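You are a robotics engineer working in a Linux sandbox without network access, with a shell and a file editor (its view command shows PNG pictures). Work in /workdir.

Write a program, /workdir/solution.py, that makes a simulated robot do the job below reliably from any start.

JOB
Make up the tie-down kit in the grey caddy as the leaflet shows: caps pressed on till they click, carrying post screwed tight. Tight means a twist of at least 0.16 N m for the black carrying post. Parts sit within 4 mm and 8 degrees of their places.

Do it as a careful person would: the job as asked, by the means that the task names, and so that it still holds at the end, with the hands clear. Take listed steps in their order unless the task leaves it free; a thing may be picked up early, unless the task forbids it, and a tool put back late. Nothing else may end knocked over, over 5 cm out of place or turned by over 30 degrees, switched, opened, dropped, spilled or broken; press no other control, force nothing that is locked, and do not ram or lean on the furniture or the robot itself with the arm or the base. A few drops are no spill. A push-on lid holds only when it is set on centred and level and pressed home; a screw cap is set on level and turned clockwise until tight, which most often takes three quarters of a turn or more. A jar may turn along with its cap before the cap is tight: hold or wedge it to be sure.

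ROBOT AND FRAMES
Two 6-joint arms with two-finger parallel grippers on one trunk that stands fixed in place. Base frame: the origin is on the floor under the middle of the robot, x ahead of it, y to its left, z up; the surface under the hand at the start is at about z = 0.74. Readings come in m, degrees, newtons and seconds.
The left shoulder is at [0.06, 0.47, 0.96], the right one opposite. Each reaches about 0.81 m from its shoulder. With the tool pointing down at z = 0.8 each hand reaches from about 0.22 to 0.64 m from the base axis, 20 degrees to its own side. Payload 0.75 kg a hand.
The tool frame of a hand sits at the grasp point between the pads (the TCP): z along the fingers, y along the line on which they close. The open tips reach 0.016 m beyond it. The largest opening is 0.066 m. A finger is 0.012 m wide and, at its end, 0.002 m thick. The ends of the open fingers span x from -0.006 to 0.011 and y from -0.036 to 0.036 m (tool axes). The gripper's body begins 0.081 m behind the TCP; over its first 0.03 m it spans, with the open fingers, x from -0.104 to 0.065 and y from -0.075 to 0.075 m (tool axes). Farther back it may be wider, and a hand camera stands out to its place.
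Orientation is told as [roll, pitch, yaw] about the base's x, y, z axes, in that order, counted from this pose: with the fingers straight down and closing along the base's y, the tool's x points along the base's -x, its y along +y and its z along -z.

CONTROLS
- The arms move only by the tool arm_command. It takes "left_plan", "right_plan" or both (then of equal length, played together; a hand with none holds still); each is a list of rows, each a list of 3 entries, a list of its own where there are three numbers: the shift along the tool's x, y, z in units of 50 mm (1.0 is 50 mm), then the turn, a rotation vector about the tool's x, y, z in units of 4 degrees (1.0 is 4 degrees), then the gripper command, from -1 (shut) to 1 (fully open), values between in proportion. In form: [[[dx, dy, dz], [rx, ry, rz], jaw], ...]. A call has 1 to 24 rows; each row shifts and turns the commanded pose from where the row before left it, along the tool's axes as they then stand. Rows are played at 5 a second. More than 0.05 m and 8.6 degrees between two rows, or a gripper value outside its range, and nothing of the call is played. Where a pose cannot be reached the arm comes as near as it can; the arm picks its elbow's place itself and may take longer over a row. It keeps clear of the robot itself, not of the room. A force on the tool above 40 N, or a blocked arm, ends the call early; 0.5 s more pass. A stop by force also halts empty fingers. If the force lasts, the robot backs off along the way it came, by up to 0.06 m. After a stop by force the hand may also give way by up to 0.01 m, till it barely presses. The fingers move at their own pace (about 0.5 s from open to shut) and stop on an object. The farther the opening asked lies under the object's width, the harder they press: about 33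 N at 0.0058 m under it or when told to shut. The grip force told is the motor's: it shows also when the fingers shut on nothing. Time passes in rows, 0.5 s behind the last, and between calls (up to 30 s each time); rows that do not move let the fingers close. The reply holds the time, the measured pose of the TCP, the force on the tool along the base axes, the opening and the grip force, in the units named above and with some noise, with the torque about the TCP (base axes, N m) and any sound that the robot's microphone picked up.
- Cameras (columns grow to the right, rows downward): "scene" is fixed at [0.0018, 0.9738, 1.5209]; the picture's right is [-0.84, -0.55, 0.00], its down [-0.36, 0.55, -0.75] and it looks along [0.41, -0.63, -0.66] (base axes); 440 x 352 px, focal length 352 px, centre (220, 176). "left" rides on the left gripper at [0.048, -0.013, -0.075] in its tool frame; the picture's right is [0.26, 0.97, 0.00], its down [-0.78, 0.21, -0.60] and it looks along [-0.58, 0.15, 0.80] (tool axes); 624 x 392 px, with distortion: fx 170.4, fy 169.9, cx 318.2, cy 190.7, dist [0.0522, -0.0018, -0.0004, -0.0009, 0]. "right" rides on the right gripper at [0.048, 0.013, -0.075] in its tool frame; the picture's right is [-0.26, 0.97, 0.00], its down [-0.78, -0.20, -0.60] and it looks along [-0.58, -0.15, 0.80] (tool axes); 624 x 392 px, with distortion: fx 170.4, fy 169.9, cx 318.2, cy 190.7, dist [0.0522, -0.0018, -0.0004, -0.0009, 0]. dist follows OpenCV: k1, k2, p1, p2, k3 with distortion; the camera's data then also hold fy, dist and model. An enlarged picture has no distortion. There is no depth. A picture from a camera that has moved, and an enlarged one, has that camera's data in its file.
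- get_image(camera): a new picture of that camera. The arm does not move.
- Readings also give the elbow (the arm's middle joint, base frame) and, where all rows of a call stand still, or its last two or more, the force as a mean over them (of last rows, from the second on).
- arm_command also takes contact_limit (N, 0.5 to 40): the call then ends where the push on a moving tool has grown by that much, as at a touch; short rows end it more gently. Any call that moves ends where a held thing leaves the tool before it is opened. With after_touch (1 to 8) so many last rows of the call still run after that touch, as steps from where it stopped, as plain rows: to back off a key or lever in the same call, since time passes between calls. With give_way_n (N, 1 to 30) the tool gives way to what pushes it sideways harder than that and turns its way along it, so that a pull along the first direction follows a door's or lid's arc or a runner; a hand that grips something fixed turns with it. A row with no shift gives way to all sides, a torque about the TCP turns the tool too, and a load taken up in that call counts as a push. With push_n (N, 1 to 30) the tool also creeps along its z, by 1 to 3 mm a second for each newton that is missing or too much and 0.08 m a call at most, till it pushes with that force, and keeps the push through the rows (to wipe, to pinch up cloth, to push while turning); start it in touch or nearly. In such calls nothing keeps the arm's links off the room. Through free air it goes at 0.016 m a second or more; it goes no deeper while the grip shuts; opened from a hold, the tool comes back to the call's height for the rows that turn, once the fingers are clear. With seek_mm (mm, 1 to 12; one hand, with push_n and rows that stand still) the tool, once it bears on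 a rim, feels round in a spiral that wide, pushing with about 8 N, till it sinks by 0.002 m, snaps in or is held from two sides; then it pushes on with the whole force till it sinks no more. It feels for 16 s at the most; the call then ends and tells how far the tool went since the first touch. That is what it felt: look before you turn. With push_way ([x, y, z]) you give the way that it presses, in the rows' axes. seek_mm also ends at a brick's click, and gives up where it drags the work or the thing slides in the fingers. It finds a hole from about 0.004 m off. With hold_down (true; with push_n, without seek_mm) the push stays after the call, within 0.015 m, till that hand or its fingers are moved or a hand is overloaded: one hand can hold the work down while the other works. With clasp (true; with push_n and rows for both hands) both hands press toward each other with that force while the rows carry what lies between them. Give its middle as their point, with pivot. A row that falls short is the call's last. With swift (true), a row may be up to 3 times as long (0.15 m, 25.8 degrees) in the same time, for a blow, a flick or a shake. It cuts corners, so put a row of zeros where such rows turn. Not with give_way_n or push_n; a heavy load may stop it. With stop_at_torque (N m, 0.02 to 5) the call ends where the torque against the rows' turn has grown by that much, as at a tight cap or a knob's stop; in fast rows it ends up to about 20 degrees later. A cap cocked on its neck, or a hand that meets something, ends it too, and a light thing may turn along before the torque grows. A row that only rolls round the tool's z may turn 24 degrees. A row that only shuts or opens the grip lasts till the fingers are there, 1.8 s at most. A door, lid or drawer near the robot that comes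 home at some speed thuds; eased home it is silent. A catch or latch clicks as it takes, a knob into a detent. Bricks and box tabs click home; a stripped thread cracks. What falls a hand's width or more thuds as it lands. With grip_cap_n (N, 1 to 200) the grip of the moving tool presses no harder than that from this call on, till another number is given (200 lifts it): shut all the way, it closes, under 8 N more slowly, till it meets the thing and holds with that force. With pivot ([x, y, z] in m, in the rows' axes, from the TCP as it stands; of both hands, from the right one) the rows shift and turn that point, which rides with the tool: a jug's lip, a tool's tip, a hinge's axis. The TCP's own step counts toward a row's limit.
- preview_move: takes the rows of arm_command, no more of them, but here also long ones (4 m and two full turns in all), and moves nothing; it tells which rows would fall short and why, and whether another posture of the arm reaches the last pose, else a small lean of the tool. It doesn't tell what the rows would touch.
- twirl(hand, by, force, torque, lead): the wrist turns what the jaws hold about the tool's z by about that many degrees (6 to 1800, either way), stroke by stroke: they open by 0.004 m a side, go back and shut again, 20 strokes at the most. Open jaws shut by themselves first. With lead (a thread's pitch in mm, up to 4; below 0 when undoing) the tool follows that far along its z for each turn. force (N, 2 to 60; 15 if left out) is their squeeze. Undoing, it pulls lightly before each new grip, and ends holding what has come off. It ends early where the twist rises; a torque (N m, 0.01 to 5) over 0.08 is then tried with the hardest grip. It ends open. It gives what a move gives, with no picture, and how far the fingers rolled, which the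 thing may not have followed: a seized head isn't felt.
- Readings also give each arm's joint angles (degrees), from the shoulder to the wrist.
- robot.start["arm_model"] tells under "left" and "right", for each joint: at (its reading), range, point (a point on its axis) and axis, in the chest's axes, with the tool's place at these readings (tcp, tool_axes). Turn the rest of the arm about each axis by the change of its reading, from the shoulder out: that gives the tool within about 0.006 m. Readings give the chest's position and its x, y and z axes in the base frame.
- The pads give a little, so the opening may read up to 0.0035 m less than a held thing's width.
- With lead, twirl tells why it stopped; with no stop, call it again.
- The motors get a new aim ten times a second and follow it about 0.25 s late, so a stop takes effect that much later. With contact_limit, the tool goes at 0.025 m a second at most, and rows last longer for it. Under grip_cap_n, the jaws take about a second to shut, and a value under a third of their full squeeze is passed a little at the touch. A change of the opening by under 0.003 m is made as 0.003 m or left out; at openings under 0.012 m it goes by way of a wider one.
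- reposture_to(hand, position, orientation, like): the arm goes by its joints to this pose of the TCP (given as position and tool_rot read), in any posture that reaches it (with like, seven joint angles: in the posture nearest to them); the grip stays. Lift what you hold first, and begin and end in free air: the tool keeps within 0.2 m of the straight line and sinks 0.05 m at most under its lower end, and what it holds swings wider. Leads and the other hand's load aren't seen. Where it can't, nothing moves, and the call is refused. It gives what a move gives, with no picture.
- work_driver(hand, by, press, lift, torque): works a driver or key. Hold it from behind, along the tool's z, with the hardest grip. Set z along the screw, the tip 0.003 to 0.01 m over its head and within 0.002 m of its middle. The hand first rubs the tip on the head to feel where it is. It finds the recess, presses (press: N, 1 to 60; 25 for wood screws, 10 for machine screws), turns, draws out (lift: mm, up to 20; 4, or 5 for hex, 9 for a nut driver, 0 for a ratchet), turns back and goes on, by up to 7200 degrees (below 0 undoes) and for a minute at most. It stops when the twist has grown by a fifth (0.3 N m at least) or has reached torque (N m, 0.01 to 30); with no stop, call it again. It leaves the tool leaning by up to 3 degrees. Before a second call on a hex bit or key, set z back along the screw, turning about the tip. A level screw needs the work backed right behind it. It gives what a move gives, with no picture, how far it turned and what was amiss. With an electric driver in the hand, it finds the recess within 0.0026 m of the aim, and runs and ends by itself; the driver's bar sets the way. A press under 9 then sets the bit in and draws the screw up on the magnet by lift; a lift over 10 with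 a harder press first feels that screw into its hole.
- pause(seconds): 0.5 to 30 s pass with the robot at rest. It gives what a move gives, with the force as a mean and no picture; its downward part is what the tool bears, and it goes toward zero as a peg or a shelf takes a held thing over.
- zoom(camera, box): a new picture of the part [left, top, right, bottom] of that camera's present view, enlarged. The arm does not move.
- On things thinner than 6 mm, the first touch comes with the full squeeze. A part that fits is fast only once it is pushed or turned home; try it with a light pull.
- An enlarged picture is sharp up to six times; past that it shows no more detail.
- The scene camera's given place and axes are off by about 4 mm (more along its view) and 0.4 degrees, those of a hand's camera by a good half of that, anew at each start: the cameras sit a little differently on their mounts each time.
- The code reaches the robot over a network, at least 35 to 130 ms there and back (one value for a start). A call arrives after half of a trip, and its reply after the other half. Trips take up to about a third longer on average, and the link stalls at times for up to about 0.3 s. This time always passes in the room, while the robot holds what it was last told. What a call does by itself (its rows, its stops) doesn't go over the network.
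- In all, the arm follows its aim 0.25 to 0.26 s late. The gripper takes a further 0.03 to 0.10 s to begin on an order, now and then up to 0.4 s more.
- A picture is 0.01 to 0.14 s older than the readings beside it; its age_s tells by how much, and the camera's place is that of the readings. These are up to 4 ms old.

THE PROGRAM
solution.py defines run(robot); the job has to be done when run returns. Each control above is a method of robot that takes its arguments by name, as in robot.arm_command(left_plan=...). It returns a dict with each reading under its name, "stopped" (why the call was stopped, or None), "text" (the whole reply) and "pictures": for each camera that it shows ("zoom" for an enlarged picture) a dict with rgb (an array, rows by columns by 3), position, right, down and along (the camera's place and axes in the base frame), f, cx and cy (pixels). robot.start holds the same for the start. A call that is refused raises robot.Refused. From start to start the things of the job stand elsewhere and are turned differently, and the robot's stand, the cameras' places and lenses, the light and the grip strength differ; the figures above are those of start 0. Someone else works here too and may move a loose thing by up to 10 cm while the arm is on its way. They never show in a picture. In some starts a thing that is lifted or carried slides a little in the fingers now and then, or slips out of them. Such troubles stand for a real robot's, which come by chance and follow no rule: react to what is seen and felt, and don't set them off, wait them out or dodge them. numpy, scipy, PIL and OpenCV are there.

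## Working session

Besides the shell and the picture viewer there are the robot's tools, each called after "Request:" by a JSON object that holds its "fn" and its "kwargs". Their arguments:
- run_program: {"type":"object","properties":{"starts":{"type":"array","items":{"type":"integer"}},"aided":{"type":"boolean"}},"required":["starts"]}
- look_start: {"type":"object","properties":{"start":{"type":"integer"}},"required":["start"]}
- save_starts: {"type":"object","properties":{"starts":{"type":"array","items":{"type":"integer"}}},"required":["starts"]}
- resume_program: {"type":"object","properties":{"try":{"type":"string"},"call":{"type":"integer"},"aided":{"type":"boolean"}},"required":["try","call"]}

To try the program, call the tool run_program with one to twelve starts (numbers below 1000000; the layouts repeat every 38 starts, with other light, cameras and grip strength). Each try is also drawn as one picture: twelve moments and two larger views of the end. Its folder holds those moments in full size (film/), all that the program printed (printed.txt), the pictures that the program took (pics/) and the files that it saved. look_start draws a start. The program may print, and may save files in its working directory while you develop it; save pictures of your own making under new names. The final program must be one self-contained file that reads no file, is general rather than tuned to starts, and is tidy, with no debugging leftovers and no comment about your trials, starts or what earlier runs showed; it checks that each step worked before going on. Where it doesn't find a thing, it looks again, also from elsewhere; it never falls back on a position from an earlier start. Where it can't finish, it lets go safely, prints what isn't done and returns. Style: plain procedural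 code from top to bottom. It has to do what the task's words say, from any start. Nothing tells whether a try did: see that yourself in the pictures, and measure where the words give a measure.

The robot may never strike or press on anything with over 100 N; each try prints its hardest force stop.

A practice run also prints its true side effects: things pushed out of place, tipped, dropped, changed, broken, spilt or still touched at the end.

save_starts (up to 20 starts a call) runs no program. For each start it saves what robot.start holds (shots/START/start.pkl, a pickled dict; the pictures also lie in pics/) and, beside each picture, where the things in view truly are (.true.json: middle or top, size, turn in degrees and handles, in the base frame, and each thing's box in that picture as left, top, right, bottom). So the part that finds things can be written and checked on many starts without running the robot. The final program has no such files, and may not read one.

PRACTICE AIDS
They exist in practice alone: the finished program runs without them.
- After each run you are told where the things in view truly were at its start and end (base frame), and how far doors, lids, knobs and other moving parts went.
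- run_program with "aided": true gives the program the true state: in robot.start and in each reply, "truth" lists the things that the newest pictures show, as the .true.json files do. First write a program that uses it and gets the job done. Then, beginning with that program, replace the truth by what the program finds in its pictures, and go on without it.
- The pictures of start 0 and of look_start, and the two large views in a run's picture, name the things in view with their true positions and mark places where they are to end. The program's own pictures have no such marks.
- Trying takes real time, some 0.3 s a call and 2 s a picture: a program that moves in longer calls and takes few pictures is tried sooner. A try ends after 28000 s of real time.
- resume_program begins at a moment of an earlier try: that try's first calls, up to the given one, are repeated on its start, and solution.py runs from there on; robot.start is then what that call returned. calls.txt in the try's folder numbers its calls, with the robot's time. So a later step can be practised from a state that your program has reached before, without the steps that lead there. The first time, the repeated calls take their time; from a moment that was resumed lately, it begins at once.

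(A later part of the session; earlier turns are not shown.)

View /workdir/v/a.png

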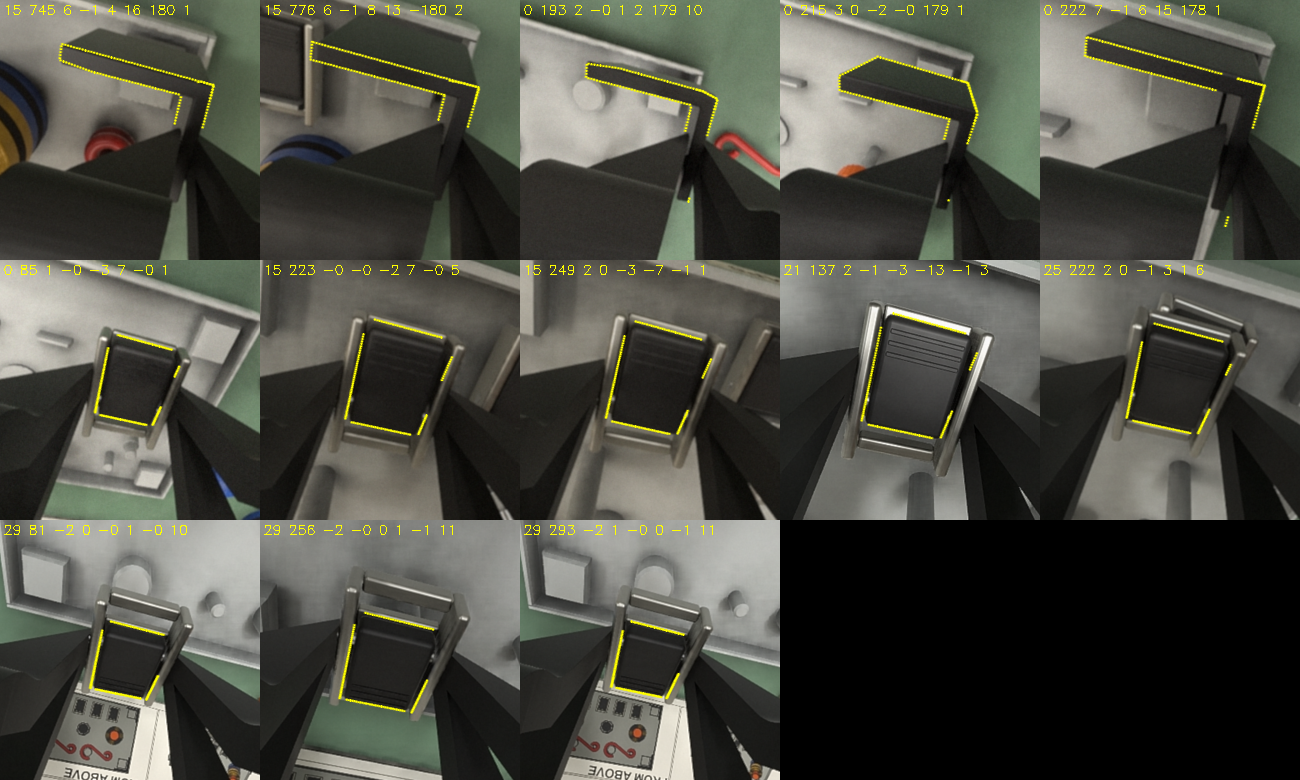

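```bash
cd /workdir && ls && wc -l src/* && cat build.py && cat src/10* src/20*
```

```text
G.json
an_err.py
an_err2.py
ba.pkl
ba2.py
ba_caddy.py
ba_parts.py
build.py
cl.py
dev.py
drops.py
dump.py
e7
e8
e9
ed.py
err.pkl
exlib.py
kin.py
lagfit.py
lay.py
lay2.py
lg.sh
mont.py
off.py
pics
plot.py
runs
shots
solution.py
src
start0
t1.py
t2.py
t_b.py
t_g.py
t_h.py
t_post.py
t_reach.py
tile.py
v
vis0.py
vl.py
x
   85 src/10_geom.py
  111 src/20_models.py
  163 src/30_vision.py
  173 src/40_arm.py
  341 src/50_see.py
  167 src/60_plan.py
  145 src/70_do.py
  127 src/75_take.py
  179 src/80_put.py
   88 src/90_run.py
 1579 total
#!/usr/bin/env python3
"""build.py [extra.py ...]: solution.py = src/*.py (+ extras for development)"""
import glob,sys
t='\n'.join(open(f).read().rstrip('\n')+'\n' for f in sorted(glob.glob('/workdir/src/*.py'))+sys.argv[1:])
open('/workdir/solution.py','w').write(t); compile(t,'solution.py','exec'); print(len(t.splitlines()),'lines')
"""Make up the tie-down kit in the grey caddy, in the order of the leaflet.

Lengths are metres and angles radians; a pose is a 4 x 4 matrix. The hand
cameras are matched against edge models of the caddy and of the parts. That
corrects the arms' readings, and it shows where a held part is over its seat.
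"""
import cv2
import numpy as np
from scipy.spatial.transform import Rotation

MM = 0.001
DEG = np.pi / 180
TABLE = 0.74
HANDS = ("left", "right")
SIDE = {"left": 1, "right": -1}
inv = np.linalg.inv
norm = np.linalg.norm


# ---------------------------------------------------------------- poses

def shift(x, y, z):
    T = np.eye(4)
    T[:3, 3] = x, y, z
    return T


def spin(axis, angle):
    """A turn about the x (0), y (1) or z (2) axis; an array of angles gives an array of poses."""
    T = np.tile(np.eye(4), np.shape(angle) + (1, 1))
    i, j = (axis + 1) % 3, (axis + 2) % 3
    T[..., i, i] = T[..., j, j] = np.cos(angle)
    T[..., j, i] = np.sin(angle)
    T[..., i, j] = -np.sin(angle)
    return T


def flat(x, y, z, yaw):
    return shift(x, y, z) @ spin(2, yaw)


def raised(T, height):
    return shift(0, 0, height) @ T


def nudge(d):
    """The pose of a shift and a rotation vector."""
    T = shift(*d[:3])
    T[:3, :3] = cv2.Rodrigues(np.array(d[3:], float))[0]
    return T


def offset(A, B):
    """The shift and the rotation vector that lead from pose A to pose B, in A's axes."""
    D = inv(A) @ B
    return np.r_[D[:3, 3], Rotation.from_matrix(D[:3, :3]).as_rotvec()]


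def adjoint(T):
    """Carries a small motion given in the frame T over into the frame that T is given in."""
    A = np.zeros((6, 6))
    A[:3, :3] = A[3:, 3:] = T[:3, :3]
    A[:3, 3:] = np.cross(T[:3, 3], T[:3, :3].T).T
    return A


def apply(T, points):
    return points @ T[:3, :3].T + T[:3, 3]


def apart(A, B):
    return norm(A[:2, 3] - B[:2, 3])


def wrap(angle):
    return (angle + np.pi) % (2 * np.pi) - np.pi


def spread(mm, degrees):
    """Six standard deviations, of a shift and of a turn."""
    return np.r_[np.ones(3) * mm * MM, np.ones(3) * degrees * DEG]


DOWN = spin(1, np.pi)

# ---------------------------------------------------------------- shapes (drawn in mm)

def ring(x, y, z, r, n=32, phase=0.0):
    a = np.arange(n) * 2 * np.pi / n + phase
    return np.stack([x + r * np.cos(a), y + r * np.sin(a), np.full(n, z)], 1) * MM


def rect(x, y, z, half_x, half_y):
    return np.array([[x + i * half_x, y + j * half_y, z] for i, j in ((-1, -1), (1, -1), (1, 1), (-1, 1))]) * MM


def prism(top, foot=0.0):
    return np.vstack([top, top * [1, 1, 0] + [0, 0, foot * MM]])


def lathe(profile, n=40, phase=0.0):
    return np.vstack([ring(0, 0, z, r, n, phase) for z, r in profile])


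def marks(step, on_top=(), round_side=(), strokes=()):
    """Points on edges, their directions and the way they face; the pattern's own tone lies to their left.

    Loops are closed and face up or outward; a stroke is given by its two ends and the way it faces.
    """
    strokes = [np.array(stroke) * MM for stroke in strokes]
    for n, loop in enumerate([*on_top, *round_side]):
        strokes += [(a, b, [0, 0, 1] if n < len(on_top) else (a + b) * [1, 1, 0]) for a, b in zip(loop, np.roll(loop, -1, 0))]
    found = []
    for a, b, facing in strokes:
        count = max(1, round(norm(b - a) / (step * MM)))
        found += [(a + (b - a) * (i + 0.5) / count, (b - a) / norm(b - a), facing / norm(facing)) for i in range(count)]
    return np.array(found).reshape(-1, 3, 3).transpose(1, 0, 2)


def hook_solids():
    """A wire that runs round the small eye, along the bar and round the big loop."""
    eye = np.linspace(343 * DEG, np.pi / 2 - BAR_ANGLE, 14)
    loop = np.linspace(-np.pi / 2 - BAR_ANGLE, 117 * DEG, 16)
    around = np.arange(12) * np.pi / 6
    cuts = []
    for x, r, angles, sign in ((-34, 10, eye, 1), (25.5, 18, loop, -1)):
        for a in angles:
            reach = r + sign * 3.9 * np.cos(around)
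            cuts.append(np.stack([x + reach * np.cos(a), reach * np.sin(a), 4 + 3.9 * np.sin(around)], 1) * MM)
    return [np.vstack(pair) for pair in zip(cuts, cuts[1:])]


def finger_solids(gap):
    """Both fingers in the tool frame: first the two tips, then their roots."""
    cuts = [(15.5, -1, 9, 0, 1.2), (-27, -15.8, 17.8, 4, 19.4), (-42, -22, 27, 5, 27), (-68, -17, 24, 5, 27)]
    return [np.array([(x, side * (gap / MM / 2 + y), z) for z, x0, x1, y0, y1 in piece
                      for x in (x0, x1) for y in (y0, y1)]) * MM
            for piece in (cuts[:2], cuts[1:]) for side in (-1, 1)]


BAR_ANGLE = np.arcsin(28 / 59.5)
FLOOR = 8
CORNERS = ((1, 1), (-1, 1), (-1, -1), (1, -1))
RIBS = (-78, -26, 26, 78)
POST_LENGTH = 102
RIM = 25.4
CADDY_TOPS = ([rect(136 * i, 76 * j, 22.5, 12.6, 12.6) for i, j in CORNERS]
              + [rect(x, -47, 22, 10.6, 1.2) for x in RIBS]
              + [ring(x, 0, 69.2, 3.7, 12) for x in (-95, 95)]
              + [ring(x - 33.9, 62, 28, 4.6, 12) for x in (-54, 54)]
              + [ring(x + 25.5, 62, 27.4, 12.4, 24) for x in (-54, 54)]
              + [ring(0, 0, 12, 17.8), ring(0, 0, 24.4, 3, 8)])
SPINDLES = [ring(x, 0, 59, 5.7, 12) for x in (-95, 95)]
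CADDY_WALLS = [rect(158 * i, 0, RIM, 2, 100) for i in (-1, 1)] + [rect(0, 98 * j, RIM, 160, 2) for j in (-1, 1)]
COIL = [lathe([(0, 26.6), (0.5, 27), (24.3, 27), (24.8, 26.6)])]
SOLIDS = {
    "caddy": [prism(top) for top in CADDY_TOPS + SPINDLES + CADDY_WALLS + [rect(0, 0, FLOOR, 160, 100)]],
    "buckle": [prism(rect(0, 0, 14, 17, 23))],
    "hook": hook_solids(),
    "blue": COIL,
    "yellow": COIL,
    "cap": [lathe([(0, 15), (14.5, 15)])],
    "guard": [prism(rect(0, 19, 45, 21, 2)), prism(rect(19, 0, 45, 2, 21))],
    "guard top": [prism(rect(0, 19, 45, 21, 2), 44.5), prism(rect(19, 0, 45, 2, 21), 44.5)],
    "post": [lathe([(0, 17.6), (5.2, 17.6)]), lathe([(5, 8.2), (75, 8)], 20), lathe([(75, 8), (81.5, 12.3)], 20),
             lathe([(81, 15), (83, 19.8), (98, 19.8), (POST_LENGTH, 15.8)], 8, np.pi / 8)],
}

# What is matched against pictures: the outline of some solids, and marked edges.
PATTERNS = {kind: (solids, marks(1)) for kind, solids in SOLIDS.items()}
PATTERNS["caddy"] = [], marks(3.5, CADDY_TOPS + [rect(0, 0, RIM, 160.2, 100.2), rect(0, 0, RIM, 155.9, 95.9)[::-1]])
PATTERNS["buckle"] = [], marks(1.5, [rect(x, 0, 13.7, 1.7, 22.8) for x in (-15.1, 15.1)] + [rect(0, 20.4, 6.5, 12, 2.1)])
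PATTERNS["lever"] = [], marks(0.7, strokes=[
    ((13.1, -20, 13.7), (13.1, 11, 13.7), (0, 0, 1)), ((-13.1, 11, 13.7), (-13.1, -20, 13.7), (0, 0, 1)),
    ((11, 12.7, 12.5), (-11, 12.7, 12.5), (0, -1, 0)), ((-11, -21, 4), (11, -21, 4), (0, -1, 0.3)),
    ((-11, -21, 12.5), (11, -21, 12.5), (0, 1, 0)), ((11, 10.3, 5.5), (-11, 10.3, 5.5), (0, 1, 0.3))])
PATTERNS["blue"] = PATTERNS["yellow"] = COIL, marks(
    1.2, [ring(0, 0, 25, 9.1, 64)[::-1]], [ring(0, 0, 17.2, 27.2, 64)[::-1], ring(0, 0, 9.8, 27.2, 64)])
CADDY_POINTS = PATTERNS["caddy"][1][0]

# How each kind may lie on the table (the first is the way it goes in), and the turns that leave it the same.
LYING_POST = shift(-POST_LENGTH / 2 * MM, 0, 18 * MM) @ spin(1, np.pi / 2)
RESTS = {kind: [np.eye(4)] for kind in SOLIDS}
RESTS["post"].append(LYING_POST)
ROUND = ("blue", "yellow", "cap")
PLAIN = ("buckle", "guard", "post")

# The leaflet's steps: each part and its place in the caddy's frame.
SEATS = ([("buckle", flat(x * MM, -62 * MM, FLOOR * MM, 0)) for x in RIBS]
         + [("hook", flat(x * MM, 62 * MM, (FLOOR + z) * MM, 0)) for z in (0, 8) for x in (-54, 54)]
         + [(kind, flat(x * MM, 0, (FLOOR + z) * MM, 0))
            for kind, z in (("blue", 0), ("yellow", 25), ("cap", 50)) for x in (-95, 95)]
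         + [("guard", flat(133.5 * i * MM, 73.5 * j * MM, FLOOR * MM, n * np.pi / 2))
            for n, (i, j) in enumerate(CORNERS)]
         + [("post", flat(0, 0, 12 * MM, 0))])
```

```bash
cd /workdir && cat src/30* src/40*
```

```text
# ---------------------------------------------------------------- fitting a shape to a picture

def pixels(pic, X):
    """Where points given in the camera's frame show in the picture."""
    return X[..., :2] / np.maximum(X[..., 2:], 0.002) * pic["f"] + [pic["cx"] - 0.5, pic["cy"] - 0.5]


def sample(image, u):
    """The image's values at an array of places."""
    places = u.reshape(-1, u.shape[-2], 2).astype(np.float32)
    values = cv2.remap(image, places[..., 0], places[..., 1], cv2.INTER_LINEAR, borderMode=cv2.BORDER_REPLICATE)
    return values.reshape(u.shape[:-1] + image.shape[2:])


def tone(kind, rgb):
    """A number for each colour that is higher on a thing of this kind than around it, by about 1."""
    r, g, b = np.moveaxis(np.log(rgb + 12), -1, 0)
    if kind in ("caddy", "buckle"):
        return (r + g + b) * 2.0
    if kind in ("hook", "cap"):
        return (r - g) * 2.5
    if kind == "lever":
        return -g * 1.2
    if kind == "guard top":
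        return (r - g) * 4.0
    if kind == "blue":
        return (b - r) * 3.0
    if kind == "yellow":
        return (r - b) * 2.0
    return -g * 2.5


def blank(pic):
    return np.zeros(pic["rgb"].shape[:2], np.uint8)


def paint(pic, mask, solids, T):
    """Adds the shadow that solids at the pose T (camera frame) throw in the picture to a mask."""
    for solid in solids:
        X = apply(T, solid)
        if X[:, 2].max() > 0.01:
            hull = cv2.convexHull(np.clip(pixels(pic, X), -8000, 8000).astype(np.float32))
            cv2.fillConvexPoly(mask, np.round(hull * 8).astype(np.int32), 1, shift=3)
    return mask


def grown(mask, by):
    return cv2.dilate(mask, cv2.getStructuringElement(cv2.MORPH_ELLIPSE, (2 * by + 1, 2 * by + 1)))


def outline(pic, solids, T, step):
    """Points on the outline of the solids as the camera sees them, and their outward normals."""
    points, normals, hulls = [], [], []
    for solid in solids:
        X = apply(T, solid)
        u = pixels(pic, X)
        a = cv2.convexHull(u.astype(np.float32), returnPoints=False)[:, 0]
        b = np.roll(a, -1)
        length = norm(u[b] - u[a], axis=1) + 1e-9
        n = (u[b] - u[a])[:, ::-1] * [1, -1] / length[:, None]
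        hulls.append((n, (n * u[a]).sum(1)))
        run = np.r_[0, np.cumsum(length)]
        at = np.arange(step / 2, min(run[-1], 4000), step)
        e = np.searchsorted(run, at) - 1
        t = (at - run[e]) / length[e]
        t = t * X[a[e], 2] / (t * X[a[e], 2] + (1 - t) * X[b[e], 2])
        points.append(solid[a[e]] + (solid[b[e]] - solid[a[e]]) * t[:, None])
        normals.append(n[e])
    points, normals = np.vstack(points), np.vstack(normals)
    beside = pixels(pic, apply(T, points)) + 1.5 * normals
    free = np.all([(beside @ n.T - c).max(1) > 0 for n, c in hulls], 0)
    return points[free], normals[free]


def edges(pic, pattern, T, cover):
    """The edge points of a pattern that are in plain view: model points, pixels and normals."""
    solids, marked = pattern
    sight = inv(T)[:3, 3] - marked[0]
    points, ways, _ = marked[:, (sight * marked[2]).sum(1) > 0.2 * norm(sight, axis=1)]
    n = (pixels(pic, apply(T, points + ways * 1e-4)) - pixels(pic, apply(T, points)))[:, ::-1] * [-1, 1]
    n /= norm(n, axis=1)[:, None] + 1e-12
    if solids:
        points, n = map(np.vstack, zip((points, n), outline(pic, solids, T, 3.0)))
    u = pixels(pic, apply(T, points))
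    rows, columns = cover.shape
    ok = (u > 3).all(1) & (u < [columns - 4, rows - 4]).all(1) & (apply(T, points)[:, 2] > 0.02)
    ok[ok] = cover[tuple(np.round(u[ok, ::-1]).astype(int).T)] == 0
    return points[ok], u[ok], n[ok]


def edge_peaks(pic, kind, u, n, reach):
    """Along each normal, the offsets that were tried and how much each looks like this kind's edge."""
    s = np.arange(-reach - 2, reach + 2.01, 0.5)
    colour = sample(pic["smooth"], u[:, None] + n[:, None] * s[:, None])
    slope = norm(colour[:, 2:] - colour[:, :-2], axis=2)
    before, here, after = slope[:, 2:-4], slope[:, 3:-3], slope[:, 4:-2]
    level = tone(kind, colour)
    contrast = np.clip(level[:, 1:-7] - level[:, 7:-1], 0, 1)
    peak = (here >= before) & (here > after) & (contrast > 0.2)
    between = 0.25 * (after - before) / np.maximum(2 * here - before - after, 1e-6)
    return s[4:-4] + np.clip(between, -0.25, 0.25), contrast * peak * np.minimum(here / 12, 1)


def fit(pic, kind, T, cover, sigma, reaches=(6, 4, 2.5, 2), frame=np.eye(4), pattern=None):
    """Refines a pose (camera frame) on the picture's edges.

    sigma says how far the pose may stray, along and about the axes of frame (model frame).
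    Returns the pose, the share of the visible edge that was found, and the information matrix.
    """
    start, bias = T, 0.0
    prior = np.zeros((7, 7))
    prior[:6, :6] = adjoint(inv(frame)) / sigma[:, None]
    prior[6, 6] = 1 / 0.3
    for reach in reaches:
        points, u, n = edges(pic, pattern or PATTERNS[kind], T, cover)
        if len(points) < 15:
            return T, 0.0, np.zeros((6, 6))
        s, strength = edge_peaks(pic, kind, u, n, reach)
        pull = 0.3 * min(1, np.sqrt(150 / len(points))) * 2 / max(reach, 2) / 0.3
        for width in reach * np.array([0.7, 0.5, 0.35, 0.3]):
            X = apply(T, points)
            miss = s - ((pixels(pic, X) - u) * n).sum(1)[:, None] - bias
            share = strength * np.exp(-0.5 * (miss / width) ** 2)
            weight = share.sum(1) / (share.sum(1) + 0.25) * strength.max(1)
            error = (share * miss).sum(1) / (share.sum(1) + 1e-9)
            g = np.c_[n, -(n * X[:, :2]).sum(1) / X[:, 2]] * (pic["f"] / X[:, 2:]) @ T[:3, :3]
            J = np.c_[g, np.cross(points, g), np.ones(len(g))]
            info = J.T @ (J * (weight * pull ** 2)[:, None])
            strayed = np.r_[offset(start, T), bias]
            d = np.linalg.solve(info + prior.T @ prior, J.T @ (error * weight) * pull ** 2 - prior.T @ prior @ strayed)
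            T, bias = T @ nudge(d[:6]), bias + d[6]
    found = np.minimum(1, 2 * (strength * (np.abs(miss) < 1)).max(1)).mean()
    return T, found, info[:6, :6]


def grid(step, *spans):
    """Shifts on a grid; each span is a direction with the least and the most way along it."""
    ways = np.meshgrid(*[np.arange(least, most + step / 2, step) for _, least, most in spans])
    return sum(way.reshape(-1, 1) * span[0] for way, span in zip(ways, spans))


def scan(pic, kind, poses, shifts, cover, blur):
    """Gives each pose the shift (camera frame) that lays its edges best on the picture's; returns them, the best first."""
    level = cv2.GaussianBlur(tone(kind, pic["smooth"]), (0, 0), blur) * blur
    slopes = np.dstack(np.gradient(level)[::-1]) * (cover == 0)[..., None]
    slopes = cv2.copyMakeBorder(slopes.astype(np.float32), 1, 1, 1, 1, cv2.BORDER_CONSTANT)
    results = []
    for T in poses:
        points, _, n = edges(pic, PATTERNS[kind], T, blank(pic))
        some = slice(None, None, len(n) // 200 + 1)
        scores = np.zeros(1)
        if len(n):
            u = pixels(pic, apply(T, points[some]) + shifts[:, None])
            scores = np.clip(-(sample(slopes, u + 1) * n[some]).sum(2), -0.15, 0.22).sum(1) / (len(n[some]) + 10)
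        results.append((scores.max(), shift(*shifts[scores.argmax()]) @ T))
    return [T for _, T in sorted(results, key=lambda result: -result[0])]


def rays(pic, u):
    """The lines of sight through pixels, in the camera's frame."""
    xy = (u + 0.5 - [pic["cx"], pic["cy"]]) / pic["f"]
    return np.concatenate([xy, np.ones(xy.shape[:-1] + (1,))], -1)


# ---------------------------------------------------------------- the arms

UPPER_ARM, FOREARM, HAND = np.hypot(0.3, 0.05955), 0.3, 0.1997
CRANK = np.arctan2(0.05955, 0.3)
LIMITS = np.array([[-150, 150], [-60, 68], [26, 168], [-80, 80], [10, 123], [-172, 172]]) * DEG
LAG_GAIN = np.array([0.1, 0.3, 0.1, 0.1, 0.25, 0.1])
OPEN = 0.066

cell = {}
arms = {hand: {} for hand in HANDS}


class Trouble(Exception):
    """A step has failed; it may be tried again."""


def shoulder(hand):
    return np.array([0.06, 0.47 * SIDE[hand], 0.96])


def forward(hand, q):
    """The tool's pose, as the motors read it, for joint angles."""
    q = np.moveaxis(q, -1, 0)
    return (shift(*shoulder(hand)) @ spin(2, q[0]) @ spin(1, q[1] + CRANK) @ shift(0, 0, UPPER_ARM)
            @ spin(1, q[2] - CRANK) @ shift(0, 0, FOREARM) @ spin(2, q[3]) @ spin(1, q[4]) @ spin(2, q[5])
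            @ shift(0, 0, HAND))


def backward(hand, T):
    """The joint angles for one or many poses; out of reach, the elbow comes out straight."""
    x, y, z = np.moveaxis(T[..., :3, 3] - HAND * T[..., :3, 2] - shoulder(hand), -1, 0)
    waist, far, slope = np.arctan2(y, x), np.sqrt(x * x + y * y + z * z), np.arctan2(np.hypot(x, y), z)
    upper = slope - np.arccos(np.clip((UPPER_ARM ** 2 + far ** 2 - FOREARM ** 2) / (2 * UPPER_ARM * far), -1, 1))
    fore = slope + np.arccos(np.clip((FOREARM ** 2 + far ** 2 - UPPER_ARM ** 2) / (2 * FOREARM * far), -1, 1))
    M = spin(1, -fore) @ spin(2, -waist) @ T
    return np.stack([waist, upper - CRANK, fore - upper + CRANK, np.arctan2(M[..., 1, 2], M[..., 0, 2]),
                     np.arccos(np.clip(M[..., 2, 2], -1, 1)), np.arctan2(M[..., 2, 1], -M[..., 2, 0])], -1)


def true_tool(hand, q, errors=None):
    """Where the tool truly is. An arm's errors are a shift of its base, six joint offsets and a tool offset."""
    e = arms[hand]["errors"] if errors is None else errors
    return shift(*e[:3]) @ forward(hand, q + e[3:9]) @ nudge(e[9:])


def joints_for(hand, T):
    e = arms[hand]["errors"]
    return backward(hand, shift(*-e[:3]) @ T @ inv(nudge(e[9:]))) - e[3:9]


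def tool(hand):
    return true_tool(hand, arms[hand]["q"])


def leeway(q):
    """The angle by which the joints keep within their limits."""
    return np.minimum(q - LIMITS[:, 0], LIMITS[:, 1] - q).min(-1)


def take_readings(reply):
    cell["heard"] += reply.get("heard", "")
    for hand in HANDS:
        if hand + "_position" in reply:
            T = shift(*reply[hand + "_position"])
            T[:3, :3] = Rotation.from_euler("xyz", reply[hand + "_tool_rot"], degrees=True).as_matrix()
            arms[hand].update(q=backward(hand, T @ DOWN), gap=reply[hand + "_finger_gap"], twist=reply[hand + "_ft_torque"][2])
    return reply


def resync(hand):
    """Commands the pose that the arm has, so that the command is known again."""
    q = arms[hand]["q"]
    T = forward(hand, q)
    like = np.insert(q * [-SIDE[hand], 1, 1, -SIDE[hand], 1, -SIDE[hand]], 2, 0) / DEG
    angles = Rotation.from_matrix((T @ DOWN)[:3, :3]).as_euler("xyz", degrees=True)
    take_readings(cell["robot"].reposture_to(hand=hand, position=list(T[:3, 3]), orientation=list(angles), like=list(like)))
    arms[hand]["aim"] = q


def lag(hand, q):
    """Reading minus command for joints that come to rest after a move backward (row 0) and forward (row 1)."""
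    reach = norm(apply(forward(hand, q), np.array([0, 0, -0.1]))[:2] - shoulder(hand)[:2])
    usual = [[0.15, 0.3 + 4.9 * reach, 0.75, 0.1, 0.25, 0.2], [-0.15, 1.55 * reach - 0.45, -0.1, -0.05, -0.2, -0.2]]
    return np.array(usual) * DEG + arms[hand]["lag"]


def follow(hand, path, gap=None, **options):
    """Leads the joints through a list of angles, with each command ahead by what friction and weight take off it.

    Returns whether the end was reached; only a stop that the options ask for may end it sooner without Trouble.
    """
    arm = arms[hand]
    arm["asked"] = arm["asked"] if gap is None else gap
    jaw = float(np.clip(2 * arm["asked"] / OPEN - 1, -1, 1))
    start = reached = arm["q"]
    rows, ways = [], np.zeros(6, int)
    for q in path:
        moving = np.abs(q - reached) > 0.06 * DEG
        ways = np.where(moving, q > reached, ways)
        reached = np.where(moving, q, reached)
        aim = np.where(reached != start, q - lag(hand, q)[ways, range(6)], arm["aim"])
        whole = offset(forward(hand, arm["aim"]), forward(hand, aim))
        pieces = int(max(norm(whole[:3]) / 0.048, norm(whole[3:]) / (8.3 * DEG))) + 1
        poses = forward(hand, np.linspace(arm["aim"], aim, pieces + 1))
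        for step in map(offset, poses, poses[1:]):
            rows.append([list(step[:3] / 0.05), list(step[3:] / (4 * DEG)), jaw])
        arm["aim"] = aim
    for first in range(0, len(rows), 24):
        stopped = take_readings(cell["robot"].arm_command(**{hand + "_plan": rows[first:first + 24]}, **options))["stopped"]
        if stopped:
            resync(hand)
            if options and "left the tool" not in stopped:
                return False
            raise Trouble(f"the {hand} arm was {stopped}")
    surprise = arm["q"] - arm["aim"] - lag(hand, arm["q"])[ways, range(6)]
    if not options:
        arm["lag"][ways, range(6)] += LAG_GAIN * np.clip(surprise, -0.5 * DEG, 0.5 * DEG) * (reached != start)
    return True


def eased(length):
    """Fractions of a way that takes this many rows at full speed, with a soft start and a soft end."""
    n = int(length * 1.3) + 2
    speed = np.minimum(1, np.minimum(np.arange(n) + 1, (n - np.arange(n) - 0.6) * 0.7) / 2)
    return np.cumsum(speed) / speed.sum()


def line(hand, A, B, step=0.03):
    """Joint angles along the straight way between two poses of the tool."""
    d = offset(A, B)
    fractions = eased(max(norm(d[:3]) / step, norm(d[3:]) / (7 * DEG)))
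    return list(joints_for(hand, np.array([A @ nudge(d * t) for t in fractions])))


def sweep(hand, a, b):
    """Joint angles along the even way between two postures."""
    far = norm(forward(hand, a)[:3, 3] - forward(hand, b)[:3, 3])
    return [a + (b - a) * t for t in eased(max(far / 0.035, np.abs(b - a).max() / (7.5 * DEG)))]


def move(hand, goal, gap=None, step=0.03, **options):
    return follow(hand, line(hand, tool(hand), goal, step), gap, **options)


def align(hand, goal, within):
    """Moves to a pose a little lower, and puts the tool right again while the readings show it too far aside."""
    move(hand, goal, step=0.008)
    for _ in range(2):
        if apart(tool(hand), goal) > within:
            move(hand, raised(goal, min(0, tool(hand)[2, 3] - goal[2, 3]) - 0.5 * MM))


def lower(hand, goal):
    """Goes straight down to a pose, or till something bears the tool."""
    for _ in range(8):
        before = tool(hand)[2, 3] - goal[2, 3]
        move(hand, raised(goal, max(0, before - 0.02)), step=0.005, contact_limit=12)
        after = tool(hand)[2, 3] - goal[2, 3]
        if after < 1.5 * MM or after > before - 2 * MM:
            break


def roll(hand, angle, pace, **options):
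    """Turns only the last joint, to this angle and by so much a row."""
    q, start = arms[hand]["q"], arms[hand]["aim"][5]
    angles = np.linspace(start, angle, int(abs(angle - start) / pace) + 2)[1:]
    return follow(hand, [np.r_[q[:5], a] for a in angles], **options)


def stay(hand, rows=1, gap=None):
    """Lets the arm come to rest, or the fingers move."""
    follow(hand, [arms[hand]["q"]] * rows, gap)
```

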